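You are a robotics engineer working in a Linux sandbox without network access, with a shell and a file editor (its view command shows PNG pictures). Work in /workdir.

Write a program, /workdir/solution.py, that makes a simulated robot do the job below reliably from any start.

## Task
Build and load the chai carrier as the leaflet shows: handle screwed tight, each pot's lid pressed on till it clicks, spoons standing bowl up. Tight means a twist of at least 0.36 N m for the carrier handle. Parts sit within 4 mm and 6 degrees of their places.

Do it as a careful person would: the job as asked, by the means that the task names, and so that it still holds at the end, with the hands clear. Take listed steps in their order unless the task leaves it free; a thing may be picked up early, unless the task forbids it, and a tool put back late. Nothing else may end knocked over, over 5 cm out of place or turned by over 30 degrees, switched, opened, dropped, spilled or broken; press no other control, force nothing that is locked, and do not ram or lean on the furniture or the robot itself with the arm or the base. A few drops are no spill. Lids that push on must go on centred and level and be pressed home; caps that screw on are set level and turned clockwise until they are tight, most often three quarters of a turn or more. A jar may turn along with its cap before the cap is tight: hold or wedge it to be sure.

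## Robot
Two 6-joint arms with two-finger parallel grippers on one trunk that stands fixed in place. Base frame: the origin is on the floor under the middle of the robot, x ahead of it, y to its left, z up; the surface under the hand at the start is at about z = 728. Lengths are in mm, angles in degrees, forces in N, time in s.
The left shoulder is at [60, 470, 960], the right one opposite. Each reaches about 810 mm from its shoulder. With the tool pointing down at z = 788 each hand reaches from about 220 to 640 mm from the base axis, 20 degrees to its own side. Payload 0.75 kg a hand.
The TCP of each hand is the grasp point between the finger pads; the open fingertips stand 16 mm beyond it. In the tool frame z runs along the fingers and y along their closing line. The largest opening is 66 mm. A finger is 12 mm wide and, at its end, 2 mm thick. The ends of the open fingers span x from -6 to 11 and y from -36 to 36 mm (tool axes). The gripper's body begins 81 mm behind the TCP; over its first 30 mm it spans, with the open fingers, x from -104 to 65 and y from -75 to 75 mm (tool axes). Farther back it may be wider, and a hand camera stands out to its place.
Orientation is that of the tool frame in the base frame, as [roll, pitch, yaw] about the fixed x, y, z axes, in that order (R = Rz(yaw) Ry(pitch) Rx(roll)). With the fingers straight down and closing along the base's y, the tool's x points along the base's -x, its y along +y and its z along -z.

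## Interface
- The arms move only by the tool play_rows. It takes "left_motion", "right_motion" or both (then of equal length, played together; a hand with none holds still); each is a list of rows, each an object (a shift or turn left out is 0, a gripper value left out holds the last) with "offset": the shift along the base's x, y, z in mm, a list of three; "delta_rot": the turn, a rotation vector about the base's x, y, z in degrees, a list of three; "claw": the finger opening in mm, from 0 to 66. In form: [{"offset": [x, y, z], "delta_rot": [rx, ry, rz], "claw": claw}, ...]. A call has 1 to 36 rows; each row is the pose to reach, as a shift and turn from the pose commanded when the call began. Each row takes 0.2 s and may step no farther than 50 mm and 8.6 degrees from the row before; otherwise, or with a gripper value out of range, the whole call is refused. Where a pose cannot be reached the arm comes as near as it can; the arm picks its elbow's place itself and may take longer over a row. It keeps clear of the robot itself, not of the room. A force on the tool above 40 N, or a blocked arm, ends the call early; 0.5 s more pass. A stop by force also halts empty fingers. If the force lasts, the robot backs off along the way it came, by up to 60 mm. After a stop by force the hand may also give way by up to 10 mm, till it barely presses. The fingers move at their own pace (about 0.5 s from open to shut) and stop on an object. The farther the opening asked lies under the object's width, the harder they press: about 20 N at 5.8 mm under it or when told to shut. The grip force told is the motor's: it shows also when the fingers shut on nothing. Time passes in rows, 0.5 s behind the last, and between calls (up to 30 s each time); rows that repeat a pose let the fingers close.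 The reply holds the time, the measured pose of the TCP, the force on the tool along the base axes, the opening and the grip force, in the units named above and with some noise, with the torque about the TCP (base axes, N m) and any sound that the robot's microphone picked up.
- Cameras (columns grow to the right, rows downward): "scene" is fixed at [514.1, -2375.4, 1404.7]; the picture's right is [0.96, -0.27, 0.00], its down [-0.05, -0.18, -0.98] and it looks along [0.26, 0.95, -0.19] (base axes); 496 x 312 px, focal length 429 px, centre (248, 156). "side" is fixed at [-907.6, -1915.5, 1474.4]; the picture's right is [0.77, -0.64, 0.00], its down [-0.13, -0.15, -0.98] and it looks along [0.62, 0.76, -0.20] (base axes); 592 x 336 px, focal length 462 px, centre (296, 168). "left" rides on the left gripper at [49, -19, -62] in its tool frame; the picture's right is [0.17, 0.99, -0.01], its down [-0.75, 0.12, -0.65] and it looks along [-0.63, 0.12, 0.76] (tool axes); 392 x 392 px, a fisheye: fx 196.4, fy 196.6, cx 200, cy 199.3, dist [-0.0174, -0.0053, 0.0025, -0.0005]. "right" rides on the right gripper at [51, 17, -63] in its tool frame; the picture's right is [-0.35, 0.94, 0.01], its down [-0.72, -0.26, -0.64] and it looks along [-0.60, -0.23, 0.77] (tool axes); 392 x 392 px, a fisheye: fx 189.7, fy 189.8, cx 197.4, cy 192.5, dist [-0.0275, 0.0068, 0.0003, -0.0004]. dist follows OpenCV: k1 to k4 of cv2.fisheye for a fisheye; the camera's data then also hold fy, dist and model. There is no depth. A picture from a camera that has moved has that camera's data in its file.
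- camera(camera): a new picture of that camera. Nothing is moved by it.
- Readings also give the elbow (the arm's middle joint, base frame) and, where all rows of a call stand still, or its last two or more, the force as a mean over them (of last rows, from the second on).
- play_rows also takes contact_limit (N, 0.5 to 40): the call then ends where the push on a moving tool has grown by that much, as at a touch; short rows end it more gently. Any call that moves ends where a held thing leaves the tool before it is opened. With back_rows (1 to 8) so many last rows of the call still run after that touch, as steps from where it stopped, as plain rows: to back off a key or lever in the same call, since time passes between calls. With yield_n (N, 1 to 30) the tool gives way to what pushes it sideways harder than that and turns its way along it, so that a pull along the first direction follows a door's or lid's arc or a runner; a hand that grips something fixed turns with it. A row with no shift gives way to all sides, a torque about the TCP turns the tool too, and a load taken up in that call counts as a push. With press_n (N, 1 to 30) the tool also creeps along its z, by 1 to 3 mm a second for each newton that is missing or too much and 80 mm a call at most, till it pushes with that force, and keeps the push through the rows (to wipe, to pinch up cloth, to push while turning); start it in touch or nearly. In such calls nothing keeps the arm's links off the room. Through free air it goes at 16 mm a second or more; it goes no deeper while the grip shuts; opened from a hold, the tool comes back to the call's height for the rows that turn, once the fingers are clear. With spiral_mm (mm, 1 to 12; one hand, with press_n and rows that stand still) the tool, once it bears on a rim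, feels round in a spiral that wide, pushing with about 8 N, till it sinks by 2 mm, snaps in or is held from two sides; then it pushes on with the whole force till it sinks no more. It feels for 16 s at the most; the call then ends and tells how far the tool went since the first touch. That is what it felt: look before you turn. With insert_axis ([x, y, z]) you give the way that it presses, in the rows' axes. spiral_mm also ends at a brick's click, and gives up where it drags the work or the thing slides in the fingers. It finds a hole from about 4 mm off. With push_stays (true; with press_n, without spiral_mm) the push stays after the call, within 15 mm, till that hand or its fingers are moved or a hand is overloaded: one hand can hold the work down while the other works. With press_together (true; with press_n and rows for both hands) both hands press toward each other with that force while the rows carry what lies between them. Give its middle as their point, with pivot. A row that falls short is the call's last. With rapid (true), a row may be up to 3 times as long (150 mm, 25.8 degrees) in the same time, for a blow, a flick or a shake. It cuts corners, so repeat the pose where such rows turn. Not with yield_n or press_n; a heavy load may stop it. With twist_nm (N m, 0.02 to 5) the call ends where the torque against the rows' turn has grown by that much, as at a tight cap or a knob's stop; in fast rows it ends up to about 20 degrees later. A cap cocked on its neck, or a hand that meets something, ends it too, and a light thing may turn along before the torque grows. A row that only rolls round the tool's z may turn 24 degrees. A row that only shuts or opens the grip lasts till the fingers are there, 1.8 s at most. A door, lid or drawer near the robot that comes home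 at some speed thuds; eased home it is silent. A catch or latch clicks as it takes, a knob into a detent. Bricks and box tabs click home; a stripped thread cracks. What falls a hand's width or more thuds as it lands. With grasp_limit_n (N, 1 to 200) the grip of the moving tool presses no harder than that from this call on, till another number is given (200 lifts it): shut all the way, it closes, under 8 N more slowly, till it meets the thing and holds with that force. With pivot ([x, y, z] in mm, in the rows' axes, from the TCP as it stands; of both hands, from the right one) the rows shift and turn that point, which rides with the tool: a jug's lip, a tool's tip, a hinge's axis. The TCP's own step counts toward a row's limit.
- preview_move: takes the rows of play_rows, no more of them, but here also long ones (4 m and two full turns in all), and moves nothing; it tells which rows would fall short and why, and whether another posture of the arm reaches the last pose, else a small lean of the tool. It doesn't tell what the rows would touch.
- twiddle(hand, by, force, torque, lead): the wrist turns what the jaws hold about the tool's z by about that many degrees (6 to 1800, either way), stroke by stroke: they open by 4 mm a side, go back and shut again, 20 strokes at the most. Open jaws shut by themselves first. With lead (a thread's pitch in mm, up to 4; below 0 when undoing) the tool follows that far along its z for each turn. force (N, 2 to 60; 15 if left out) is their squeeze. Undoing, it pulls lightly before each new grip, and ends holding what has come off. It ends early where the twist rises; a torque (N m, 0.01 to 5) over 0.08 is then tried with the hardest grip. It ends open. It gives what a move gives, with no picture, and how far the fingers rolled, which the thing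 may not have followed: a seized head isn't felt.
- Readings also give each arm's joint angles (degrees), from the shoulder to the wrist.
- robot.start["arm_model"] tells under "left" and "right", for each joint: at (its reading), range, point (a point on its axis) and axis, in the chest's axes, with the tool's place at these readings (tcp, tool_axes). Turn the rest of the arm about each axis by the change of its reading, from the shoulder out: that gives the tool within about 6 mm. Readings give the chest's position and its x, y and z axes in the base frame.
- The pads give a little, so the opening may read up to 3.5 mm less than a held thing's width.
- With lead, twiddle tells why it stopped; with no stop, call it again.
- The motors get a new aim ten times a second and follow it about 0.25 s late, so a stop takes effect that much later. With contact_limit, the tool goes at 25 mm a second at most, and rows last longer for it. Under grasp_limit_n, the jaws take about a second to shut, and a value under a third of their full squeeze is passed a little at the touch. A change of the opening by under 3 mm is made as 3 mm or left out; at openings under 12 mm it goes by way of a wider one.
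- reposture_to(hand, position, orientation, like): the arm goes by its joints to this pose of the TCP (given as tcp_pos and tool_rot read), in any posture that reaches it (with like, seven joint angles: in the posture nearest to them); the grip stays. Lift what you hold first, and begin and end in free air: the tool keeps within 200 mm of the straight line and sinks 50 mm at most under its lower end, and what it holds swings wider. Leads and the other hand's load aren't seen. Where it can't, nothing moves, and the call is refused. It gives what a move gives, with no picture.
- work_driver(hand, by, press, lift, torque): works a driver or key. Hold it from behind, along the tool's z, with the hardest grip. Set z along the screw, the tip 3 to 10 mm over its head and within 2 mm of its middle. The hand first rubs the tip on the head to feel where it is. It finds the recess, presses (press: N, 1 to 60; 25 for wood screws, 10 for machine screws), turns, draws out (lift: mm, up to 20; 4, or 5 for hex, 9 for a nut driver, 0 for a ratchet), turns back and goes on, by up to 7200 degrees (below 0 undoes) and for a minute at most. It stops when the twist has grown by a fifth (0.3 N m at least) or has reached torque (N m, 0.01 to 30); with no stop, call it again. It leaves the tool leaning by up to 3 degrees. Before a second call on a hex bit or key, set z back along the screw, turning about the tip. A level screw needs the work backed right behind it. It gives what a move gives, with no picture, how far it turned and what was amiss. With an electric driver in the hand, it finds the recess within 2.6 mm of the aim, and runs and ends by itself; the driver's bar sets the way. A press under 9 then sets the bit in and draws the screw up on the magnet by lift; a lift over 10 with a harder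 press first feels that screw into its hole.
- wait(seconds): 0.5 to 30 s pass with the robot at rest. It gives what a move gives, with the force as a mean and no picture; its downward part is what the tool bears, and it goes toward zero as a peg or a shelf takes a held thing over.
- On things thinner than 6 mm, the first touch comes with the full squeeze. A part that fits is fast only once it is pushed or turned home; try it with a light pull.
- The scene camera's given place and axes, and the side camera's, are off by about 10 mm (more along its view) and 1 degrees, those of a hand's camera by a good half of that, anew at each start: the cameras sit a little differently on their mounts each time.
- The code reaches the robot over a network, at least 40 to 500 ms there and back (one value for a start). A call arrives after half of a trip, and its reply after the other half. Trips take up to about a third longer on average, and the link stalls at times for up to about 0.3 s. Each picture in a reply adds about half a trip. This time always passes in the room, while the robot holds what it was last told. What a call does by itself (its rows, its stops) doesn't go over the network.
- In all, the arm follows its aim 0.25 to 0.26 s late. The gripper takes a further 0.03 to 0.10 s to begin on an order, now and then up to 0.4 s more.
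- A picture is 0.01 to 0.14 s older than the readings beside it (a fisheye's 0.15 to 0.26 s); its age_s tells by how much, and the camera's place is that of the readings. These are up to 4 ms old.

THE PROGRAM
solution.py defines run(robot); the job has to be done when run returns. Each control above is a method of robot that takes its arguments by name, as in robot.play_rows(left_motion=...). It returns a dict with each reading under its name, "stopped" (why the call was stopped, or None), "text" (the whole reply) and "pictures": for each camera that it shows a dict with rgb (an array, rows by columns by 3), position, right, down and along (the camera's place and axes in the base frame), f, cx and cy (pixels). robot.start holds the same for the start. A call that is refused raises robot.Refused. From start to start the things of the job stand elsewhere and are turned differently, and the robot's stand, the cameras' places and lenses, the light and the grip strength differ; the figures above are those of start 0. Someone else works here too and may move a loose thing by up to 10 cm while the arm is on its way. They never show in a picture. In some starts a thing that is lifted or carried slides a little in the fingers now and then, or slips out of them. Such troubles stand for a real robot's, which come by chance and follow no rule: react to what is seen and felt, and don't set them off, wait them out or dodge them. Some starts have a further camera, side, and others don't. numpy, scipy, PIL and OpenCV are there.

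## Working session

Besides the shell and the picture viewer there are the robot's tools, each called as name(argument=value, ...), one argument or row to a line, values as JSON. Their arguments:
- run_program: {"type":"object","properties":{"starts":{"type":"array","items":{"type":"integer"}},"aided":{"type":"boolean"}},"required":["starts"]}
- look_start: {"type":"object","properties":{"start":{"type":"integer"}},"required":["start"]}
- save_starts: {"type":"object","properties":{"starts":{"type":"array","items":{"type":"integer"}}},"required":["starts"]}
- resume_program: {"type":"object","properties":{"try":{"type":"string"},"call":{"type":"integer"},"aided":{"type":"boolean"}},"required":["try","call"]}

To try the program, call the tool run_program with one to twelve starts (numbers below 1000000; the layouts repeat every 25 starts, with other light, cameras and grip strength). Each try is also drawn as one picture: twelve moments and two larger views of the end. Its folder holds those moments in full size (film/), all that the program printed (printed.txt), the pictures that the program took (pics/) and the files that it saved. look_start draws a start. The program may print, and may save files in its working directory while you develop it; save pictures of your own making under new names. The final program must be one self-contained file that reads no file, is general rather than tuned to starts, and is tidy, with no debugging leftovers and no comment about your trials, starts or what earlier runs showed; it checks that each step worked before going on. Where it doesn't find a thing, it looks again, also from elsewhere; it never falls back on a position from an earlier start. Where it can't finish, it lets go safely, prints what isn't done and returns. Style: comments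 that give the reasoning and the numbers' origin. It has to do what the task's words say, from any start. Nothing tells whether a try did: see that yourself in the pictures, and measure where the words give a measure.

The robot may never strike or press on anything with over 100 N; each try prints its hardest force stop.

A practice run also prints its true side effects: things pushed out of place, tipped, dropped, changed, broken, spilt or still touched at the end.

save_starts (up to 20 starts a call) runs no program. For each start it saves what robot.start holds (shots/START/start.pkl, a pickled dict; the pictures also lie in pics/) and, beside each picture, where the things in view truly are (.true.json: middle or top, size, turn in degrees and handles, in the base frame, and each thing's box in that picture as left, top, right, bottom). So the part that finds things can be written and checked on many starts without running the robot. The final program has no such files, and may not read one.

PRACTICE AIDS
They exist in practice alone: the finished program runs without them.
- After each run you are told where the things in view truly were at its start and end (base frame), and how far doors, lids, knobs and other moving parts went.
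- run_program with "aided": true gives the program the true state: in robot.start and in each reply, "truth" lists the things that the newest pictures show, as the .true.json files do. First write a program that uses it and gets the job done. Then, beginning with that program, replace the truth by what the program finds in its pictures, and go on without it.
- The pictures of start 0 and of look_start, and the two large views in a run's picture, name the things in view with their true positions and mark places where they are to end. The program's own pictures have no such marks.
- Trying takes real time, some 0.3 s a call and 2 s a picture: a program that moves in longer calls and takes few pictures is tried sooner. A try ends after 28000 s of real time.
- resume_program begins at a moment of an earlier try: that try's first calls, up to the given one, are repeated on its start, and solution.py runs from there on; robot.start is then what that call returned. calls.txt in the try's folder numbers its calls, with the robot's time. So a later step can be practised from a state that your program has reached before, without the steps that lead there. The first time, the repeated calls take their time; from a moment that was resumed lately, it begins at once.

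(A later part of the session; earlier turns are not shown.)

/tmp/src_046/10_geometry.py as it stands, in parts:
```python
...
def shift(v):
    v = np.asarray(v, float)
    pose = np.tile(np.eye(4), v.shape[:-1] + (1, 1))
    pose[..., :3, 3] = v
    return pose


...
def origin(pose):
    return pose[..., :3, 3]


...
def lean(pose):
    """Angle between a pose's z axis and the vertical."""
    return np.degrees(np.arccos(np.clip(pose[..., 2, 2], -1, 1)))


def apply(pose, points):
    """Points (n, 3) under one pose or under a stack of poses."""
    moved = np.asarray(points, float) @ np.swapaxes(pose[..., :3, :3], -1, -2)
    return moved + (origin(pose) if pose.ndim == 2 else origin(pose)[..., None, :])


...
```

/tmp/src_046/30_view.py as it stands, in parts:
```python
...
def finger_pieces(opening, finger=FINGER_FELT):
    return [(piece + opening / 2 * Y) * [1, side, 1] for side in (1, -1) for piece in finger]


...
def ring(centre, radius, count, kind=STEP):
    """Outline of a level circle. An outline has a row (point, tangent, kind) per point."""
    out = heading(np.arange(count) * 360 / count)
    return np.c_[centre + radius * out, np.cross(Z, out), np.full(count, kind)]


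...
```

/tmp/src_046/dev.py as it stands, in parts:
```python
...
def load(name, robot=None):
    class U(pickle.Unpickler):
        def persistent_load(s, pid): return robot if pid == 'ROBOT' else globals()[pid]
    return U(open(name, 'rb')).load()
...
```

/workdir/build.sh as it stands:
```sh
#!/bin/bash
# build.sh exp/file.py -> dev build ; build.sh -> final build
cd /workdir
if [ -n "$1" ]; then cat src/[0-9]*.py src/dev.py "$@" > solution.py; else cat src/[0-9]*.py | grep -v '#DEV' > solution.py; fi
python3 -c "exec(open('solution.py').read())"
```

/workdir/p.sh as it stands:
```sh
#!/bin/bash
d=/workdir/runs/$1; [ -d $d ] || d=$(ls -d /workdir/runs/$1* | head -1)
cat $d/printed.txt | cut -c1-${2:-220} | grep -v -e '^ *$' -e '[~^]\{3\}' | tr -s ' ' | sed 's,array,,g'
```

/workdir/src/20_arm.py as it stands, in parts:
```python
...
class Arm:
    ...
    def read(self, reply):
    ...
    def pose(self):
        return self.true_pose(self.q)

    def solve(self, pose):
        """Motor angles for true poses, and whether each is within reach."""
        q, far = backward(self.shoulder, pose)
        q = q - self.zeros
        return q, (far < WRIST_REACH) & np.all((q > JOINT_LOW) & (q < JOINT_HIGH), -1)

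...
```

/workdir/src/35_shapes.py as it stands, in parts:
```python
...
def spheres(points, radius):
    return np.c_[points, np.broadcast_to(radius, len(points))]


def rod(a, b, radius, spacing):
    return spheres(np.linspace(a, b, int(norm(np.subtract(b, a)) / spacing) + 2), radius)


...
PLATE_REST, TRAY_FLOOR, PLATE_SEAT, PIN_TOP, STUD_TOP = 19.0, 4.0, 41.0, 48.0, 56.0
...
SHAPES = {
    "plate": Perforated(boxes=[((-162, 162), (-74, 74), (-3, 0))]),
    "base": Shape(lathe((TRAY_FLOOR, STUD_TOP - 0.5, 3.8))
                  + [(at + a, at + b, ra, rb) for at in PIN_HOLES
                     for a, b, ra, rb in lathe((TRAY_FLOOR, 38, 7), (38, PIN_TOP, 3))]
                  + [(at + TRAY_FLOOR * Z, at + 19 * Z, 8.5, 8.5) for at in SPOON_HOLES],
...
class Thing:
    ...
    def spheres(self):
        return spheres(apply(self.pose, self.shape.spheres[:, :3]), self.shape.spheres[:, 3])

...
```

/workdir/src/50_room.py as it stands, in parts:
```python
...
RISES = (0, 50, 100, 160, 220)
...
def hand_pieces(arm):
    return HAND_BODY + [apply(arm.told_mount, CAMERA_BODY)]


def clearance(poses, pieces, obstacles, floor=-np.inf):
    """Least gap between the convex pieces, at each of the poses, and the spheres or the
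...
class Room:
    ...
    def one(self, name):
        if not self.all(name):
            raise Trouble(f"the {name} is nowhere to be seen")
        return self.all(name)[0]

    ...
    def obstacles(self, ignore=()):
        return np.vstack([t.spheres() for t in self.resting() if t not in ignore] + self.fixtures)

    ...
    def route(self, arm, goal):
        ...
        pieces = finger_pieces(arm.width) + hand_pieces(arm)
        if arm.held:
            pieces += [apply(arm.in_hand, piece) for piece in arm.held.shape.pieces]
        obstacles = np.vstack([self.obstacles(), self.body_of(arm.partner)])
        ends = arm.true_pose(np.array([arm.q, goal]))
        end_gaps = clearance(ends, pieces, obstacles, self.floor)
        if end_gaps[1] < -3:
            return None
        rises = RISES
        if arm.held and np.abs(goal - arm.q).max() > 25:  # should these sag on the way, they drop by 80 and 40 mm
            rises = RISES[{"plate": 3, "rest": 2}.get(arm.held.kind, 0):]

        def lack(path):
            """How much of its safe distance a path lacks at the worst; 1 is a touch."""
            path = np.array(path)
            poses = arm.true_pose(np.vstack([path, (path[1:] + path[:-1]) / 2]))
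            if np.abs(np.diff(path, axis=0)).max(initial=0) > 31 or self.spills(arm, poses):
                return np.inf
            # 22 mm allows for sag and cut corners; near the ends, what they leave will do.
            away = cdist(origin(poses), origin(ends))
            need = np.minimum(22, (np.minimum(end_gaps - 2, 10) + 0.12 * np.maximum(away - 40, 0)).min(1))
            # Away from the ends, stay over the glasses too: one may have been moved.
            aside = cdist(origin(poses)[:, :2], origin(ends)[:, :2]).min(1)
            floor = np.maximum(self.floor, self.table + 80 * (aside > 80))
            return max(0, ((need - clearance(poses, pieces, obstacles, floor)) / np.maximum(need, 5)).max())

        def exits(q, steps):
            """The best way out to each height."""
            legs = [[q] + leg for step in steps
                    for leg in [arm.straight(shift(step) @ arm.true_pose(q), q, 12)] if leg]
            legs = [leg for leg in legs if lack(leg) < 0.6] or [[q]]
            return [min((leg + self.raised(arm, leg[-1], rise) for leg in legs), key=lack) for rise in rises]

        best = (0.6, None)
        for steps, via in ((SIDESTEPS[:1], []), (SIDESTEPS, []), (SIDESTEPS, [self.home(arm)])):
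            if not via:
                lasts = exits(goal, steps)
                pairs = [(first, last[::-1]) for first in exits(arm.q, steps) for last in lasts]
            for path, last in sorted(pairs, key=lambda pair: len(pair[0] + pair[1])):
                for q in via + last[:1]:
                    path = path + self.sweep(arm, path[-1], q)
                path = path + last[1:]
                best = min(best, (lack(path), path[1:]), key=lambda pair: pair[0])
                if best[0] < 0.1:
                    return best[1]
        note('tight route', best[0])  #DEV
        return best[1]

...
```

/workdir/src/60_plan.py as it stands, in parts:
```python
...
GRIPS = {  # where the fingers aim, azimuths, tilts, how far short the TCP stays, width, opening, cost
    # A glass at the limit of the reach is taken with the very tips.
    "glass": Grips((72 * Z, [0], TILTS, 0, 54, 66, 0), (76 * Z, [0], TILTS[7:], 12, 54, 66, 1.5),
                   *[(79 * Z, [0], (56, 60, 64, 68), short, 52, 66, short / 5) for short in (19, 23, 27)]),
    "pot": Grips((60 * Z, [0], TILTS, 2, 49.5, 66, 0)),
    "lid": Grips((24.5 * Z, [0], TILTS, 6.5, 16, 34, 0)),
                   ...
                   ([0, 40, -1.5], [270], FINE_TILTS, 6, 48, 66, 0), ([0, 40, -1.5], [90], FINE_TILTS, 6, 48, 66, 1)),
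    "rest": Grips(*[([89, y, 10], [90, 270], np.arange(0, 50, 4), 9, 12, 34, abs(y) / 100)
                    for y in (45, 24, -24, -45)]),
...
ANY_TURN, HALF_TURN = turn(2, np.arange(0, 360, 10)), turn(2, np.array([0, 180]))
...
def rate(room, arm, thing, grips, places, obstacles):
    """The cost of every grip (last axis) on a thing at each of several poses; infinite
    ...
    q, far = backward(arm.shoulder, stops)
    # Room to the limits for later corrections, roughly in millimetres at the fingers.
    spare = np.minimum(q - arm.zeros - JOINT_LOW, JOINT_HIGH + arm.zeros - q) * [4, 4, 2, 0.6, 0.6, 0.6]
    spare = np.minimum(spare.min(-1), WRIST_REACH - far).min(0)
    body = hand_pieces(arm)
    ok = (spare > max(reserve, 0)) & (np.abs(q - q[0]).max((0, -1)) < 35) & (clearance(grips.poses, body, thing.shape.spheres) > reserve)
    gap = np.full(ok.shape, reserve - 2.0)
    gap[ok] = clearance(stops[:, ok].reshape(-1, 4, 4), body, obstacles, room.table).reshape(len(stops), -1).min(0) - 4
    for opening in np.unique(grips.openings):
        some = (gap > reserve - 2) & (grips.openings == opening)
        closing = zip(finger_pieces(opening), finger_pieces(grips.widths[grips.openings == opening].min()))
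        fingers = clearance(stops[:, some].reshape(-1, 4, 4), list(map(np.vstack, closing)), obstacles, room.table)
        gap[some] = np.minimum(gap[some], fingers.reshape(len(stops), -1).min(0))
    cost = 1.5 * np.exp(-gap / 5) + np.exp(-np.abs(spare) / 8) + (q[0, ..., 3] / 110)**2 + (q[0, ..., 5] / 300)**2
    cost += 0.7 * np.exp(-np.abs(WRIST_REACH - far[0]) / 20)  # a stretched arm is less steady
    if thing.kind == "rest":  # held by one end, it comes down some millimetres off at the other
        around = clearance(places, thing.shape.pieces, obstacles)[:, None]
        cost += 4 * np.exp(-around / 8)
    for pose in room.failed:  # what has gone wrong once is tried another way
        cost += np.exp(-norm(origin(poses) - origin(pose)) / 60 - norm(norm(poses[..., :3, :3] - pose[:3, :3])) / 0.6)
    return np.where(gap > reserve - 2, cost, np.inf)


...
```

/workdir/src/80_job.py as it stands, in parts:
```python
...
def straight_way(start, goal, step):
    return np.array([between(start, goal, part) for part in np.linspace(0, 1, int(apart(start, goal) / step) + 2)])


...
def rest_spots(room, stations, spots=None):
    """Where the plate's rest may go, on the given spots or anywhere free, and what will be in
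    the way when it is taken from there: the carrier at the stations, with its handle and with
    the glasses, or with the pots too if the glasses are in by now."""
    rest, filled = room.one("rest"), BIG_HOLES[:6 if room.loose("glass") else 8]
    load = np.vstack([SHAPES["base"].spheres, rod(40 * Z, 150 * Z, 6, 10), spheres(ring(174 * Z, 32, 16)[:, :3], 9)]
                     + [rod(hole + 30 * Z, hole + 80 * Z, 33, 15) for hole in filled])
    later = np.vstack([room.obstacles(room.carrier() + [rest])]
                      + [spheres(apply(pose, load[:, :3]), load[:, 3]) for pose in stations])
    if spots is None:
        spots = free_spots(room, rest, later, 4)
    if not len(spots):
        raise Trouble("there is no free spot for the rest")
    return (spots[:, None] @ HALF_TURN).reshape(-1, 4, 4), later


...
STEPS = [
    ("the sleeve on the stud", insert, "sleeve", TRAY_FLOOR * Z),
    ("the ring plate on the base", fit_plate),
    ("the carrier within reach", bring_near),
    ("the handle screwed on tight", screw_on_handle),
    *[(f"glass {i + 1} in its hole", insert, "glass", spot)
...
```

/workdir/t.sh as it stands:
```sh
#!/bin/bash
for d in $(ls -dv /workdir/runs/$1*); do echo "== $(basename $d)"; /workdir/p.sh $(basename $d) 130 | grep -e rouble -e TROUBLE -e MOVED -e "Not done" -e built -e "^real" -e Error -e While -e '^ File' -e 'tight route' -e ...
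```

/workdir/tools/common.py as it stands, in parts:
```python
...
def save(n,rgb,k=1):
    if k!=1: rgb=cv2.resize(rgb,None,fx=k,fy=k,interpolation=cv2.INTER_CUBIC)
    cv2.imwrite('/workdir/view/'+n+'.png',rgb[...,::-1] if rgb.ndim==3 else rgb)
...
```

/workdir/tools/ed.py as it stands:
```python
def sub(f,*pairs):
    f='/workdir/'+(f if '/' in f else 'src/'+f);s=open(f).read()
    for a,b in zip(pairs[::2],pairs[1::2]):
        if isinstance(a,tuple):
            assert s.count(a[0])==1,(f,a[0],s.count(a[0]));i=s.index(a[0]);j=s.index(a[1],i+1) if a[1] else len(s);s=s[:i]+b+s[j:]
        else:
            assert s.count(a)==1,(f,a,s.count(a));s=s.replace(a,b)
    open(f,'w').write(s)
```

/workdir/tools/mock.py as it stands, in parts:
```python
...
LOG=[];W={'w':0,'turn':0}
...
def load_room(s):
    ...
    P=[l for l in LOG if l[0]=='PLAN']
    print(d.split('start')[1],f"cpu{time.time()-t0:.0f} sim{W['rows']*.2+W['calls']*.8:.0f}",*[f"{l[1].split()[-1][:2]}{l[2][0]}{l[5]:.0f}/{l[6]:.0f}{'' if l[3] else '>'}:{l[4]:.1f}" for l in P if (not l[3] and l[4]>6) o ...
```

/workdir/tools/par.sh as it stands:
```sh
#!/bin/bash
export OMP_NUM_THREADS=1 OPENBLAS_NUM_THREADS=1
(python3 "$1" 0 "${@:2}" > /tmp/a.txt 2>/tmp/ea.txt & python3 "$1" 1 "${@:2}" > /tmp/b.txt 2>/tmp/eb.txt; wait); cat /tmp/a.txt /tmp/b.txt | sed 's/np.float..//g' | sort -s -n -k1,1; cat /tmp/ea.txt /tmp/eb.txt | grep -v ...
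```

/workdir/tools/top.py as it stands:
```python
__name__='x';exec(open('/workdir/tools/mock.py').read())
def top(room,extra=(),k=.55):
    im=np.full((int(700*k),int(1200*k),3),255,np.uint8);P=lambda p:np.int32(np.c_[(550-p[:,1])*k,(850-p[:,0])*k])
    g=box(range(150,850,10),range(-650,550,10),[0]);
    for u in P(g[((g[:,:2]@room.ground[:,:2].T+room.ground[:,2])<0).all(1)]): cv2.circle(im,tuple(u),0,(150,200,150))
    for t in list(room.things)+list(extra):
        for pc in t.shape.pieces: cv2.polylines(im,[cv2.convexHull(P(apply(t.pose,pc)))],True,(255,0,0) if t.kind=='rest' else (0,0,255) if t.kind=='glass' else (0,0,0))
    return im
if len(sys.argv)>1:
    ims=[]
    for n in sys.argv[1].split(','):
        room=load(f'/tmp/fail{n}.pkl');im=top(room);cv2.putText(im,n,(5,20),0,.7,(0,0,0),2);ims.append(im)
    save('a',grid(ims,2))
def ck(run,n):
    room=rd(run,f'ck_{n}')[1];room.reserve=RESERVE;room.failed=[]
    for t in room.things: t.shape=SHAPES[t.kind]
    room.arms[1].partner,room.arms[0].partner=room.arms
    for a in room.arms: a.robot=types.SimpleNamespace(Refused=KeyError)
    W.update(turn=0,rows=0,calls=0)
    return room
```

```bash
cd /workdir/tools && cat > x.py <<'EOF'
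from ed import *
sub('50_room.py',('        rises = RISES\n','        def lack(path):'),
'''        # Should these sag on a long way, their far edges drop by up to 80 and 40 mm.
        far = arm.held and np.abs(goal - arm.q).max() > 25
        wanted_rise = {"plate": 160, "rest": 100}.get(arm.held.kind, 0) if far else 0

''','key=lack) for rise in rises]','key=lack) for rise in RISES]',
('                pairs = [(first, last[::-1])','                for q in via'),
'''                pairs = [(first, last[::-1], min(up, down)) for up, first in zip(RISES, exits(arm.q, steps))
                         for down, last in zip(RISES, lasts)]
            for path, last, rise in sorted(pairs, key=lambda pair: len(pair[0] + pair[1])):
''',
'''                best = min(best, (lack(path), path[1:]), key=lambda pair: pair[0])
''','''                best = min(best, (max(lack(path), (wanted_rise - rise) / 300), path[1:]), key=lambda pair: pair[0])
''')
EOF
python3 x.py;  cat > e2.py <<'EOF'
import sys;sys.argv=sys.argv[:1]
exec(open('/workdir/tools/top.py').read())
room=load('/tmp/fail15.pkl');room.reserve=2.5;arm=room.arms[1];rest=room.one('rest');room.failed=[]
for drop in ([],['spoon'],['spoon','lid','pot'],['spoon','lid','pot','handle'],['spoon','lid','pot','glass']):
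    t=rate(room,arm,rest,GRIPS['rest'],rest.pose@HALF_TURN,room.obstacles([rest]+[t for t in room.things if t.kind in drop]));print(drop,np.isfinite(t).sum(),t.min())
room=load_room(15)
for what,step,*args in STEPS[:10]: step(room,*args)
base,rest=room.one('base'),room.one('rest')
way = straight_way(base.pose, room.homes["base"], 40)
spots,later=rest_spots(room,[*(way @ shift(12 * X)), *(way @ shift(-12 * X)), base.pose @ shift(-50 * Y)])
print(len(spots),origin(rest.pose))
for arm in room.arms:
    t=rate(room,arm,rest,GRIPS['rest'],rest.pose@HALF_TURN,room.obstacles([rest]));p=rate(room,arm,rest,GRIPS['rest'],spots,later)
    print(arm.side,np.isfinite(t).sum(),t.min(),np.isfinite(p).sum(),p.min(),(t.min(0)+p.min(0)).min())
save('a',top(room))
EOF
GRIP=25 python3 e2.py
```

```text
[] 0 inf
['spoon'] 0 inf
['spoon', 'lid', 'pot'] 0 inf
['spoon', 'lid', 'pot', 'handle'] 0 inf
['spoon', 'lid', 'pot', 'glass'] 0 inf
322 [559.47 -67.08 718.53]
left 0 inf 25337 0.9807348652619585 inf
right 0 inf 861 1.5442295932227363 inf
```

View /workdir/view/a.png

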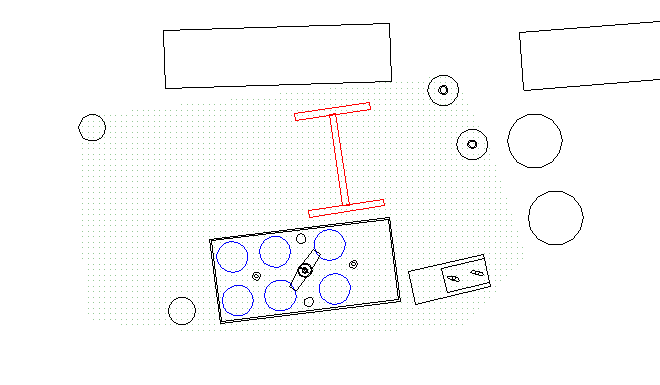

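```bash
cd /workdir/tools && cat > x.py <<'EOF'
from ed import *
sub('60_plan.py','9, 12, 34, abs(y) / 100)','9, 12, 26, abs(y) / 100)',
'''# held by one end, it comes down some millimetres off at the other
''','''# it comes down some millimetres off, and has to be taken again from there
''',
'cost += 4 * np.exp(-around / 8)','cost += 4 * np.exp(-around / 8) + 4 * np.exp(-gap / 8)')
sub('tools/mock.py',"(l[1]=='rest' and l[4]>2.5)","(l[1]=='rest' and l[4]>5)","*[f'gap{l[1]:.0f}'","*[f'tight{l[1]:.2f}' for l in LOG if l[0]=='tight route'],*[f'gap{l[1]:.0f}'")
EOF
python3 x.py; cd ..; ./build.sh exp/full.py; (export GRIP=25; tools/par.sh tools/mock.py > /tmp/mock33.txt 2>&1) 
```

```text
Still running in the background as job /tmp/bash_jobs.1000/5afd400534ab (pid 16430).
```

```bash
sed 's/cpu[0-9]* sim[0-9]* //' /tmp/mock33.txt | cut -c1-200 | awk 'NF>1'
```

```text
0 rel0/0:7.8 glr56/56>:7.1 rel0/0:7.8 rel0/0:7.8 
1 rer0/0:7.7 rer0/0:8.0 rer0/0:7.9 gap6 
2 rer0/0:8.6 rel12/12:9.6 rel0/0:7.9 tight0.20 pushl5.9 
3 rer0/0:7.8 rer0/0:8.7 rer0/0:8.6 
4 rer0/0:8.0 rer0/0:8.0 rer0/0:8.0 
5 rel0/0:8.1 rel0/0:8.0 
6 rer0/0:7.8 rer0/0:7.8 rer0/0:7.8 
7 rel4/4:9.2 rel0/0:8.6 rel0/0:7.9 tight0.14 
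8 rel4/4:8.9 rel0/0:8.7 rel0/0:7.7 
9 rel0/0:7.9 har1/0>:10.7 rel0/0:8.7 rel0/0:7.8 
10 rer0/0:8.3 rel8/8:9.0 rel0/0:7.9 
11 rer0/0:8.0 rer0/0:8.9 rer0/0:8.1 
12 rer0/0:8.0 rer8/8:10.7 rer0/0:9.2 
13 rer0/0:8.1 rer0/0:9.8 rer0/0:8.4 
14 rer0/0:8.2 rer0/0:8.3 rer0/0:7.8 
15 rer0/0:8.3 rel0/0:inf rel0/0:inf rel0/0:inf [the carrier an: no hand can get at the rest @clear_way>move_rest>pick>grasp>grasp>get_ready] [the carrier an: no hand can get at the rest @clear_way>mov
16 rer0/0:8.4 rer0/0:8.4 rer0/0:7.7 tight0.28 
17 rer0/0:8.0 rer0/0:8.3 rer0/0:7.8 
18 rel0/0:9.1 rel0/0:9.7 rel0/0:8.0 tight0.16 gap6 
19 rer0/0:8.6 rer0/0:8.1 rer0/0:8.0 
20 rer0/0:7.8 rer4/4:9.9 rer4/4:9.8 
21 rel0/0:7.8 har2/90:6.3 gll0/0:inf gll0/0:inf gll0/0:inf [glass 1 in its: no hand can get at the glass @fetch>pick>grasp>grasp>get_ready] [glass 1 in its: no hand can get at the glass @fetch>pick>gr
22 rel0/0:9.4 rel0/0:9.5 rel0/0:8.1 
23 rel4/4:10.5 rel0/0:9.0 rel0/0:7.9 
24 rel0/0:8.2 rel0/0:8.3 rel0/0:7.9 
27 rer0/0:7.9 rer0/0:7.9 rer0/0:7.8 
28 rel0/0:8.1 rel0/0:8.2 rel0/0:7.9 tight0.20 
30 rel0/0:8.1 har9/84:6.3 rel0/0:7.9 tight0.60 [the handle scr: no free way for the right arm @grasp>grasp>travel] 
38 rel0/0:8.6 rel0/0:8.4 pol35/35>:6.1 rel0/0:7.8 
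40 rer0/0:8.2 rer0/0:8.7 rer0/0:8.2 
46 rel0/0:7.8 har2/90:6.5 gll60/60:10.3 rel0/0:7.7 rel0/0:7.8 
55 rel4/4:8.7 rel0/0:7.8 
63 rer0/0:8.1 rer0/0:8.6 rer0/0:7.8 tight0.20 
64 rer4/4:9.2 rer0/0:8.7 rer0/0:8.0 tight0.20 
68 rel0/0:7.8 rel0/0:9.3 rel0/0:8.3 gap6 
```

```bash
cd /workdir/tools && cat > e2.py <<'EOF'
import sys;sys.argv=sys.argv[:1]
exec(open('/workdir/tools/top.py').read())
g=GRIPS['rest'];print({round(180-lean(p)):apply(p,np.vstack(finger_pieces(12)))[:,2].min().round(1) for p in g.poses[:26]})
room=load_room(15)
_rel=release
def release(arm,*a):
    if arm.held and arm.held.kind=='rest': W['pose']=arm.pose;W['arm']=arm
    _rel(arm,*a)
for what,step,*args in STEPS[:10]: step(room,*args)
rest=room.one('rest');arm=W['arm'];P=W['pose'];print(origin(rest.pose),origin(P),arm.solve(P))
for t in room.things:
    c=[clearance(shift(np.outer((0,24,48),Z))@P,[p],t.spheres()).min().round() for p in finger_pieces(26)+hand_pieces(arm)]
    if min(c)<15: print(t.name,c)
print(np.abs(rest.pose@HALF_TURN[:,None]@g.poses-P).max((2,3)).min())
EOF
GRIP=25 python3 e2.py | sed 's/np.float..//g'
```

```text
{0: (3.0), 4: (2.6), 8: (2.2), 12: (1.9), 16: (1.6), 20: (1.3), 24: (1.1), 28: (0.9), 32: (0.8), 36: (0.7), 40: (0.7), 44: (0.7), 48: (0.7)}
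[559.47 -67.08 718.53] [ 475.29 -106.27  734.53] (array([ 42.7 ,  57.82,  59.  ,  -3.27,  63.1 , 123.34]), np.True_)
plate [(30.0), (-5.0), (30.0), (30.0), (30.0), (30.0)]
base [(30.0), (5.0), (30.0), (30.0), (30.0), (30.0)]
glass [(30.0), (13.0), (13.0), (30.0), (30.0), (30.0)]
rest [(7.0), (7.0), (30.0), (30.0), (30.0), (30.0)]
2.2107041291955056
```

```bash
cd /workdir/tools && cat > x.py <<'EOF'
from ed import *
sub('60_plan.py',
'''    for opening in np.unique(grips.openings):
''','''    floor = room.table - 30 * (thing.kind == "rest")  # on its low bars, the tips are meant to come that near
    for opening in np.unique(grips.openings):
''','list(map(np.vstack, closing)), obstacles, room.table)','list(map(np.vstack, closing)), obstacles, floor)',
'+ 4 * np.exp(-gap / 8)','+ 3 * np.exp(-gap / 8)')
sub('80_job.py','''    load = np.vstack([SHAPES["base"].spheres, rod(40 * Z, 150 * Z, 6, 10), spheres(ring(174 * Z, 32, 16)[:, :3], 9)]
''','''    load = np.vstack([SHAPES["base"].spheres, SHAPES["plate"].spheres + [0, 0, PLATE_SEAT, 0],
                      rod(40 * Z, 150 * Z, 6, 10), spheres(ring(172 * Z, 32, 16)[:, :3], 10)]
''')
EOF
python3 x.py; cd ..; ./build.sh exp/full.py; (export GRIP=33; tools/par.sh tools/mock.py > /tmp/mock33.txt 2>&1) 
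```

```text
Still running in the background as job /tmp/bash_jobs.1000/3b08f340f078 (pid 16686).
```

```bash
sed 's/cpu[0-9]* sim[0-9]* //' /tmp/mock33.txt | cut -c1-160 | awk 'NF>1'
```

```text
0 glr56/56>:7.1 
1 gap6 
2 pushl3.2 
5 rer28/28:7.1 
6 pushr5.6 
9 har1/0>:10.7 pushl4.3 
12 rer8/8:5.6 pushr7.0 
16 pushl5.8 
18 tight0.33 gap6 
19 pushr6.5 
21 har2/90:6.3 gll0/0:inf gll0/0:inf gll0/0:inf [glass 1 in its: no hand can get at the glass @fetch>pick>grasp>grasp>get_ready] [glass 1 in its: no hand can ge
24 rer4/4:5.4 tight0.33 
30 har9/84:6.3 tight0.60 [the handle scr: no free way for the right arm @grasp>grasp>travel] 
38 pol42/42>:6.4 
40 tight0.16 
46 har2/90:6.5 gll56/56>:11.4 tight0.45 
55 tight0.33 
68 gap6 
```

run_program(
  starts=[63,159,164,165,166,167,168,169],
  aided=true,
)

```text
start 63: the program ran to its end; ended at 1459 s after 871 calls; force stops 0; side effects: none; picture: runs/048_start63/film.png
truly, at the start (base frame, mm): carrier base middle [510.0, 25.0, 749.0], turned -88.0 degrees; spacer sleeve middle [428.0, -342.0, 738.0], turned -170.0 degrees; ring plate middle [310.0, 31.0, 738.0], turned 93.0 degrees; cutting glass middle [360.0, -248.0, 763.0], turned -84.0 degrees; cutting glass middle [275.0, 356.0, 763.0], turned -111.0 degrees; cutting glass middle [483.0, 247.0, 763.0], turned -74.0 degrees; cutting glass middle [379.0, 353.0, 763.0], turned -91.0 degrees; cutting glass middle [654.0, 380.0, 763.0], turned 18.0 degrees; cutting glass middle [286.0, 258.0, 763.0], turned -13.0 degrees; white sugar pot middle [434.0, -212.0, 756.0], turned -169.0 degrees; green fennel pot middle [389.0, 264.0, 756.0], turned 142.0 degrees; stirring spoon middle [287.0, -262.0, 787.0], turned -109.0 degrees; stirring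 spoon middle [284.0, -304.0, 787.0], turned 18.0 degrees; carrier handle middle [225.0, -263.0, 734.0], turned 159.0 degrees; white pot lid middle [510.0, -335.0, 734.0], turned -111.0 degrees; green pot lid middle [595.0, -193.0, 734.0], turned -38.0 degrees
truly, at the end (base frame, mm): carrier base middle [501.0, 35.0, 749.0], turned -80.0 degrees; spacer sleeve middle [502.0, 34.0, 743.0], turned 107.0 degrees; ring plate middle [500.0, 35.0, 761.0], turned -80.0 degrees; cutting glass middle [550.0, -7.0, 768.0], turned 148.0 degrees; cutting glass middle [516.0, 167.0, 768.0], turned -130.0 degrees; cutting glass middle [469.0, -20.0, 768.0], turned 57.0 degrees; cutting glass middle [451.0, 76.0, 768.0], turned 109.0 degrees; cutting glass middle [439.0, 153.0, 768.0], turned -101.0 degrees; cutting glass middle [532.0, 91.0, 768.0], turned 68.0 degrees; white sugar pot middle [562.0, -84.0, 761.0], turned -138.0 degrees; green fennel pot middle [482.0, -98.0, 761.0], turned -133.0 degrees; stirring spoon middle [555.0, 42.0, 786.0], turned 131.0 degrees; stirring spoon middle [445.0, 28.0, 786.0], turned 16.0 degrees; carrier handle middle [501.0, 35.0, 833.0], turned -172.0 degrees; white pot lid middle [562.0, -84.0, 800.0], turned -83.0 degrees; green pot lid middle [482.0, -98.0, 800.0], turned 62.0 degrees

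start 159: the program ran to its end; ended at 1577 s after 942 calls; force stops 0; side effects: none; picture: runs/048_start159/film.png
truly, at the start (base frame, mm): carrier base middle [601.0, -79.0, 759.0], turned -94.0 degrees; spacer sleeve middle [457.0, -454.0, 748.0], turned -26.0 degrees; ring plate middle [411.0, -46.0, 748.0], turned 98.0 degrees; cutting glass middle [740.0, -329.0, 774.0], turned -16.0 degrees; cutting glass middle [392.0, 264.0, 774.0], turned 90.0 degrees; cutting glass middle [472.0, 202.0, 774.0], turned -4.0 degrees; cutting glass middle [486.0, 276.0, 774.0], turned 7.0 degrees; cutting glass middle [586.0, -325.0, 774.0], turned -39.0 degrees; cutting glass middle [569.0, 240.0, 774.0], turned 143.0 degrees; white sugar pot middle [373.0, 180.0, 766.0], turned -159.0 degrees; green fennel pot middle [601.0, 170.0, 766.0], turned -176.0 degrees; stirring spoon middle [350.0, -336.0, 797.0], turned -179.0 degrees; stirring spoon middle [375.0, -368.0, 797.0], turned 131.0 degrees; carrier handle middle [366.0, -489.0, 743.0], turned -116.0 degrees; white pot lid middle [496.0, -408.0, 744.0], turned 38.0 degrees; green pot lid middle [457.0, -264.0, 744.0], turned 100.0 degrees
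truly, at the end (base frame, mm): carrier base middle [594.0, -82.0, 759.0], turned -99.0 degrees; ring plate middle [595.0, -81.0, 771.0], turned 81.0 degrees; cutting glass middle [546.0, -125.0, 779.0], turned -28.0 degrees; cutting glass middle [563.0, -25.0, 779.0], turned -128.0 degrees; cutting glass middle [643.0, -38.0, 779.0], turned -143.0 degrees; cutting glass middle [576.0, 51.0, 779.0], turned -110.0 degrees; cutting glass middle [628.0, -137.0, 779.0], turned -48.0 degrees; cutting glass middle [654.0, 39.0, 779.0], turned 124.0 degrees; white sugar pot middle [614.0, -214.0, 771.0], turned -27.0 degrees; green fennel pot middle [536.0, -202.0, 771.0], turned -144.0 degrees; stirring spoon middle [541.0, -75.0, 796.0], turned 166.0 degrees; carrier handle middle [594.0, -82.0, 843.0], turned 40.0 degrees; white pot lid middle [614.0, -214.0, 810.0], turned 48.0 degrees; green pot lid middle [536.0, -202.0, 810.0], turned 103.0 degrees; spoon block middle [350.0, -327.0, 749.0], turned -93.0 degrees; blue tiffin tin middle [469.0, -570.0, 755.0], turned 1.0 degrees

start 164: the program ran to its end; ended at 1574 s after 890 calls; force stops 0; side effects: none; picture: runs/048_start164/film.png
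truly, at the start (base frame, mm): carrier base middle [567.0, 1.0, 750.0], turned -63.0 degrees; spacer sleeve middle [645.0, -403.0, 739.0], turned 68.0 degrees; ring plate middle [375.0, -47.0, 739.0], turned -70.0 degrees; cutting glass middle [521.0, -382.0, 764.0], turned -159.0 degrees; cutting glass middle [294.0, 250.0, 764.0], turned -129.0 degrees; cutting glass middle [623.0, 258.0, 764.0], turned 19.0 degrees; cutting glass middle [546.0, -271.0, 764.0], turned -155.0 degrees; cutting glass middle [500.0, 265.0, 764.0], turned 49.0 degrees; cutting glass middle [301.0, 169.0, 764.0], turned -8.0 degrees; white sugar pot middle [372.0, 244.0, 757.0], turned -65.0 degrees; green fennel pot middle [556.0, 341.0, 757.0], turned 108.0 degrees; stirring spoon middle [399.0, -323.0, 788.0], turned -92.0 degrees; stirring spoon middle [407.0, -367.0, 788.0], turned 164.0 degrees; carrier handle middle [396.0, -466.0, 733.0], turned -114.0 degrees; white pot lid middle [716.0, -340.0, 735.0], turned 99.0 degrees; green pot lid middle [670.0, -231.0, 735.0], turned -135.0 degrees
truly, at the end (base frame, mm): carrier base middle [550.0, 6.0, 750.0], turned -68.0 degrees; ring plate middle [551.0, 6.0, 762.0], turned -67.0 degrees; cutting glass middle [606.0, -25.0, 769.0], turned 174.0 degrees; cutting glass middle [495.0, 36.0, 769.0], turned 94.0 degrees; cutting glass middle [464.0, 107.0, 769.0], turned -97.0 degrees; cutting glass middle [533.0, -55.0, 769.0], turned -63.0 degrees; cutting glass middle [537.0, 139.0, 769.0], turned 32.0 degrees; cutting glass middle [568.0, 68.0, 769.0], turned -155.0 degrees; white sugar pot middle [634.0, -98.0, 762.0], turned -23.0 degrees; green fennel pot middle [561.0, -130.0, 762.0], turned 160.0 degrees; stirring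 spoon middle [500.0, -19.0, 787.0], turned -177.0 degrees; carrier handle middle [550.0, 6.0, 834.0], turned 72.0 degrees; white pot lid middle [634.0, -98.0, 801.0], turned -150.0 degrees; green pot lid middle [561.0, -130.0, 801.0], turned -24.0 degrees; spoon block middle [396.0, -315.0, 740.0], turned -78.0 degrees; blue tiffin tin middle [540.0, -524.0, 746.0], turned 28.0 degrees

start 165: the program ran to its end; ended at 1626 s after 873 calls; force stops 0; side effects: none; picture: runs/048_start165/film.png
truly, at the start (base frame, mm): carrier base middle [566.0, -26.0, 763.0], turned -81.0 degrees; spacer sleeve middle [318.0, -329.0, 752.0], turned -174.0 degrees; ring plate middle [393.0, -46.0, 752.0], turned -81.0 degrees; cutting glass middle [550.0, -244.0, 777.0], turned -111.0 degrees; cutting glass middle [341.0, 325.0, 777.0], turned 64.0 degrees; cutting glass middle [456.0, 175.0, 777.0], turned -10.0 degrees; cutting glass middle [467.0, 296.0, 777.0], turned 129.0 degrees; cutting glass middle [526.0, 240.0, 777.0], turned -13.0 degrees; cutting glass middle [650.0, -239.0, 777.0], turned 42.0 degrees; white sugar pot middle [335.0, 175.0, 770.0], turned 19.0 degrees; green fennel pot middle [664.0, 341.0, 770.0], turned -117.0 degrees; stirring spoon middle [398.0, -319.0, 801.0], turned -108.0 degrees; stirring spoon middle [409.0, -362.0, 801.0], turned -97.0 degrees; carrier handle middle [481.0, -391.0, 746.0], turned 134.0 degrees; white pot lid middle [642.0, -351.0, 748.0], turned -150.0 degrees; green pot lid middle [739.0, -298.0, 748.0], turned 26.0 degrees
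truly, at the end (base frame, mm): carrier base middle [559.0, -23.0, 763.0], turned -87.0 degrees; spacer sleeve middle [559.0, -24.0, 756.0], turned -72.0 degrees; ring plate middle [559.0, -23.0, 775.0], turned -87.0 degrees; cutting glass middle [601.0, -71.0, 782.0], turned 11.0 degrees; cutting glass middle [512.0, 103.0, 782.0], turned -33.0 degrees; cutting glass middle [596.0, 29.0, 782.0], turned -147.0 degrees; cutting glass middle [591.0, 106.0, 782.0], turned 91.0 degrees; cutting glass middle [517.0, 25.0, 782.0], turned -131.0 degrees; cutting glass middle [519.0, -74.0, 782.0], turned 85.0 degrees; white sugar pot middle [606.0, -151.0, 775.0], turned 76.0 degrees; green fennel pot middle [524.0, -153.0, 775.0], turned 123.0 degrees; stirring spoon middle [499.0, -29.0, 800.0], turned -178.0 degrees; stirring spoon middle [615.0, -18.0, 800.0], turned -61.0 degrees; carrier handle middle [559.0, -23.0, 847.0], turned -170.0 degrees; white pot lid middle [606.0, -151.0, 814.0], turned -119.0 degrees; green pot lid middle [524.0, -153.0, 814.0], turned 137.0 degrees

start 166: the program ran to its end; ended at 1928 s after 1038 calls; force stops 0; side effects: none; picture: runs/048_start166/film.png
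truly, at the start (base frame, mm): carrier base middle [544.0, 133.0, 746.0], turned -86.0 degrees; spacer sleeve middle [568.0, -253.0, 735.0], turned 34.0 degrees; ring plate middle [330.0, 95.0, 735.0], turned 94.0 degrees; cutting glass middle [504.0, -177.0, 760.0], turned -75.0 degrees; cutting glass middle [388.0, 333.0, 760.0], turned 11.0 degrees; cutting glass middle [383.0, 441.0, 760.0], turned 88.0 degrees; cutting glass middle [274.0, 360.0, 760.0], turned -62.0 degrees; cutting glass middle [624.0, 403.0, 760.0], turned -37.0 degrees; cutting glass middle [589.0, -105.0, 760.0], turned 14.0 degrees; white sugar pot middle [505.0, 340.0, 753.0], turned -94.0 degrees; green fennel pot middle [494.0, 448.0, 753.0], turned 167.0 degrees; stirring spoon middle [354.0, -178.0, 784.0], turned -77.0 degrees; stirring spoon middle [367.0, -220.0, 784.0], turned -14.0 degrees; carrier handle middle [386.0, -283.0, 730.0], turned -67.0 degrees; white pot lid middle [429.0, -152.0, 731.0], turned -137.0 degrees; green pot lid middle [674.0, -218.0, 731.0], turned 66.0 degrees
truly, at the end (base frame, mm): carrier base middle [369.0, 116.0, 746.0], turned -97.0 degrees; spacer sleeve middle [369.0, 116.0, 740.0], turned 114.0 degrees; ring plate middle [368.0, 116.0, 758.0], turned -97.0 degrees; cutting glass middle [401.0, 61.0, 765.0], turned 59.0 degrees; cutting glass middle [414.0, 162.0, 765.0], turned 103.0 degrees; cutting glass middle [425.0, 238.0, 765.0], turned 21.0 degrees; cutting glass middle [274.0, 360.0, 760.0], turned -62.0 degrees; cutting glass middle [335.0, 170.0, 765.0], turned 36.0 degrees; cutting glass middle [321.0, 71.0, 765.0], turned 7.0 degrees; white sugar pot middle [514.0, 363.0, 743.0], turned -90.0 degrees; green fennel pot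 middle [494.0, 448.0, 753.0], turned 167.0 degrees; stirring spoon middle [354.0, -178.0, 784.0], turned -77.0 degrees; stirring spoon middle [367.0, -220.0, 784.0], turned -14.0 degrees; carrier handle middle [369.0, 116.0, 830.0], turned 82.0 degrees; white pot lid middle [429.0, -152.0, 731.0], turned -137.0 degrees; green pot lid middle [674.0, -218.0, 731.0], turned 66.0 degrees

start 167: the program ran to its end; ended at 1892 s after 1122 calls; force stops 0; side effects: none; picture: runs/048_start167/film.png
truly, at the start (base frame, mm): carrier base middle [556.0, 44.0, 756.0], turned -93.0 degrees; spacer sleeve middle [368.0, -404.0, 745.0], turned 89.0 degrees; ring plate middle [372.0, 23.0, 746.0], turned -88.0 degrees; cutting glass middle [493.0, -358.0, 771.0], turned -33.0 degrees; cutting glass middle [336.0, 348.0, 771.0], turned -64.0 degrees; cutting glass middle [438.0, 237.0, 771.0], turned 177.0 degrees; cutting glass middle [461.0, 359.0, 771.0], turned -6.0 degrees; cutting glass middle [609.0, 266.0, 771.0], turned 24.0 degrees; cutting glass middle [353.0, 247.0, 771.0], turned -168.0 degrees; white sugar pot middle [599.0, 355.0, 763.0], turned -66.0 degrees; green fennel pot middle [611.0, -354.0, 763.0], turned 70.0 degrees; stirring spoon middle [363.0, -253.0, 794.0], turned -164.0 degrees; stirring spoon middle [360.0, -292.0, 794.0], turned -6.0 degrees; carrier handle middle [589.0, -228.0, 740.0], turned 31.0 degrees; white pot lid middle [456.0, -234.0, 742.0], turned 99.0 degrees; green pot lid middle [683.0, -306.0, 742.0], turned -102.0 degrees
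truly, at the end (base frame, mm): carrier base middle [545.0, 40.0, 756.0], turned -90.0 degrees; spacer sleeve middle [545.0, 40.0, 750.0], turned -100.0 degrees; ring plate middle [544.0, 40.0, 768.0], turned -90.0 degrees; cutting glass middle [584.0, -10.0, 776.0], turned -44.0 degrees; cutting glass middle [502.0, 167.0, 776.0], turned -172.0 degrees; cutting glass middle [584.0, 91.0, 776.0], turned -33.0 degrees; cutting glass middle [584.0, 170.0, 776.0], turned -15.0 degrees; cutting glass middle [504.0, -10.0, 776.0], turned 94.0 degrees; cutting glass middle [503.0, 89.0, 776.0], turned 22.0 degrees; white sugar pot middle [584.0, -87.0, 768.0], turned -6.0 degrees; green fennel pot middle [504.0, -89.0, 768.0], turned 139.0 degrees; stirring spoon middle [300.0, -272.0, 731.0], turned 178.0 degrees; carrier handle middle [545.0, 40.0, 841.0], turned 173.0 degrees; white pot lid middle [584.0, -87.0, 808.0], turned 97.0 degrees; green pot lid middle [504.0, -89.0, 808.0], turned 7.0 degrees; blue tiffin tin middle [444.0, -468.0, 752.0], turned -11.0 degrees

start 168: the program ran to its end; ended at 1649 s after 895 calls; force stops 0; side effects: none; picture: runs/048_start168/film.png
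truly, at the start (base frame, mm): carrier base middle [580.0, 32.0, 744.0], turned -85.0 degrees; spacer sleeve middle [411.0, -413.0, 733.0], turned 144.0 degrees; ring plate middle [374.0, -6.0, 734.0], turned 96.0 degrees; cutting glass middle [653.0, 348.0, 759.0], turned -4.0 degrees; cutting glass middle [412.0, 342.0, 759.0], turned -95.0 degrees; cutting glass middle [540.0, 244.0, 759.0], turned 48.0 degrees; cutting glass middle [643.0, -357.0, 759.0], turned 131.0 degrees; cutting glass middle [295.0, 302.0, 759.0], turned -30.0 degrees; cutting glass middle [641.0, -198.0, 759.0], turned 23.0 degrees; white sugar pot middle [295.0, 205.0, 751.0], turned -172.0 degrees; green fennel pot middle [457.0, 272.0, 751.0], turned 157.0 degrees; stirring spoon middle [404.0, -296.0, 782.0], turned -73.0 degrees; stirring spoon middle [415.0, -337.0, 782.0], turned 23.0 degrees; carrier handle middle [543.0, -209.0, 728.0], turned -118.0 degrees; white pot lid middle [566.0, -378.0, 730.0], turned -50.0 degrees; green pot lid middle [717.0, -245.0, 730.0], turned -6.0 degrees
truly, at the end (base frame, mm): carrier base middle [578.0, 32.0, 744.0], turned -88.0 degrees; spacer sleeve middle [578.0, 32.0, 738.0], turned 110.0 degrees; ring plate middle [578.0, 33.0, 757.0], turned 92.0 degrees; cutting glass middle [532.0, 158.0, 764.0], turned -44.0 degrees; cutting glass middle [612.0, 163.0, 764.0], turned -132.0 degrees; cutting glass middle [615.0, 83.0, 764.0], turned 40.0 degrees; cutting glass middle [618.0, -16.0, 764.0], turned 142.0 degrees; cutting glass middle [535.0, 81.0, 764.0], turned 172.0 degrees; cutting glass middle [538.0, -17.0, 764.0], turned 55.0 degrees; white sugar pot middle [621.0, -94.0, 756.0], turned -51.0 degrees; green fennel pot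 middle [540.0, -96.0, 756.0], turned -71.0 degrees; stirring spoon middle [633.0, 33.0, 781.0], turned 112.0 degrees; stirring spoon middle [522.0, 35.0, 781.0], turned 6.0 degrees; carrier handle middle [578.0, 32.0, 829.0], turned -180.0 degrees; white pot lid middle [621.0, -94.0, 796.0], turned -28.0 degrees; green pot lid middle [540.0, -96.0, 796.0], turned 115.0 degrees

start 169: the program ran to its end; ended at 1507 s after 820 calls; force stops 0; side effects: none; picture: runs/048_start169/film.png
truly, at the start (base frame, mm): carrier base middle [556.0, 6.0, 760.0], turned -95.0 degrees; spacer sleeve middle [407.0, -337.0, 749.0], turned 127.0 degrees; ring plate middle [356.0, 23.0, 750.0], turned -93.0 degrees; cutting glass middle [718.0, 210.0, 775.0], turned -52.0 degrees; cutting glass middle [421.0, 319.0, 775.0], turned -110.0 degrees; cutting glass middle [524.0, 221.0, 775.0], turned -83.0 degrees; cutting glass middle [503.0, 300.0, 775.0], turned -165.0 degrees; cutting glass middle [349.0, 250.0, 775.0], turned -117.0 degrees; cutting glass middle [345.0, -261.0, 775.0], turned -16.0 degrees; white sugar pot middle [599.0, -234.0, 767.0], turned -22.0 degrees; green fennel pot middle [629.0, 264.0, 767.0], turned 102.0 degrees; stirring spoon middle [263.0, -290.0, 798.0], turned 179.0 degrees; stirring spoon middle [257.0, -331.0, 798.0], turned -61.0 degrees; carrier handle middle [529.0, -367.0, 746.0], turned 152.0 degrees; white pot lid middle [596.0, -356.0, 746.0], turned -19.0 degrees; green pot lid middle [420.0, -218.0, 746.0], turned 8.0 degrees
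truly, at the end (base frame, mm): carrier base middle [550.0, 9.0, 760.0], turned -99.0 degrees; spacer sleeve middle [551.0, 9.0, 754.0], turned 39.0 degrees; ring plate middle [550.0, 10.0, 773.0], turned 82.0 degrees; cutting glass middle [528.0, 142.0, 780.0], turned 172.0 degrees; cutting glass middle [608.0, 131.0, 780.0], turned -158.0 degrees; cutting glass middle [504.0, -33.0, 780.0], turned -112.0 degrees; cutting glass middle [516.0, 66.0, 780.0], turned -33.0 degrees; cutting glass middle [597.0, 55.0, 780.0], turned 62.0 degrees; cutting glass middle [581.0, -47.0, 780.0], turned -133.0 degrees; white sugar pot middle [570.0, -123.0, 772.0], turned 19.0 degrees; green fennel pot middle [491.0, -111.0, 772.0], turned 58.0 degrees; stirring spoon middle [490.0, 16.0, 797.0], turned 158.0 degrees; stirring spoon middle [607.0, 6.0, 797.0], turned -55.0 degrees; carrier handle middle [550.0, 9.0, 845.0], turned -158.0 degrees; white pot lid middle [570.0, -123.0, 812.0], turned 21.0 degrees; green pot lid middle [491.0, -111.0, 812.0], turned 20.0 degrees
```

```bash
cd /workdir && ./t.sh 048 12 | grep -v "^real" | cut -c1-150
```

```text
== 048_start63
[487/81] !!MOVED cutting glass [286.0, 258.0, 763.0] [236.0, 286.0, 763.0] 0 hands [107, 753]
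Trouble with glass 3 in its hole: the glass is not where it should be.
[488/82] TROUBLE at insert>fetch>pick>grasp>look_closely
The carrier is built and loaded.
== 048_start159
[695/105] !!MOVED green fennel pot [601.0, 170.0, 766.0] [649.0, 153.0, 766.0] 0 hands [97, 679]
Trouble with the green pot in its hole: the green pot is not where it should be.
[697/106] TROUBLE at insert>fetch>pick>grasp>look_closely
The carrier is built and loaded.
== 048_start164
Trouble with the white pot in its hole: the white pot is not where it should be.
[639/105] TROUBLE at insert>fetch>pick>grasp>look_closely
The carrier is built and loaded.
== 048_start165
[207/62] tight route 0.19
The carrier is built and loaded.
== 048_start166
[164/54] robot says {'right hand out of reach, approached as far as the arm can': 'row 19 (row 19: the arm would meet the other
Trouble with the ring plate on the base: the right arm was stopped on its way: row 19 (row 19: the arm would meet the other arm; s
[164/54] TROUBLE at fit_plate>find_carrier>look_round>look_at>travel
While clearing the left hand: the plate cannot be placed as it is held.
While clearing the left hand: the plate cannot be placed as it is held.
While clearing the left hand: the left arm cannot reach [382. 102. 748.].
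While clearing the left hand: the left arm cannot reach [382. 103. 748.].
[172/54] tight route 0.6
[172/54] tight route 0.6
[172/54] tight route 0.6
[172/54] tight route 0.6
[172/54] tight route 0.6
== 048_start167
[524/91] !!MOVED cutting glass [461.0, 359.0, 771.0] [398.0, 314.0, 771.0] 0 hands [103, 766]
Trouble with glass 5 in its hole: the glass is not where it should be.
[526/92] TROUBLE at insert>fetch>pick>grasp>look_closely
Trouble with the far spoon in its hole: the spoon cannot be placed as it is held.
[737/133] TROUBLE at insert>hover>best_place
While clearing the right hand: the spoon cannot be placed as it is held.
While clearing the right hand: the spoon cannot be placed as it is held.
[742/133] !!MOVED stirring spoon [432.0, 24.0, 830.0] [547.0, 47.0, 731.0] 89 hands [496, 167]
Trouble with the far spoon in its hole: the spoon cannot be placed as it is held.
[765/139] TROUBLE at insert>hover>best_place
While clearing the right hand: something is in the way of the spoon.
While clearing the right hand: something is in the way of the spoon.
== 048_start168
The carrier is built and loaded.
== 048_start169
The carrier is built and loaded.
```

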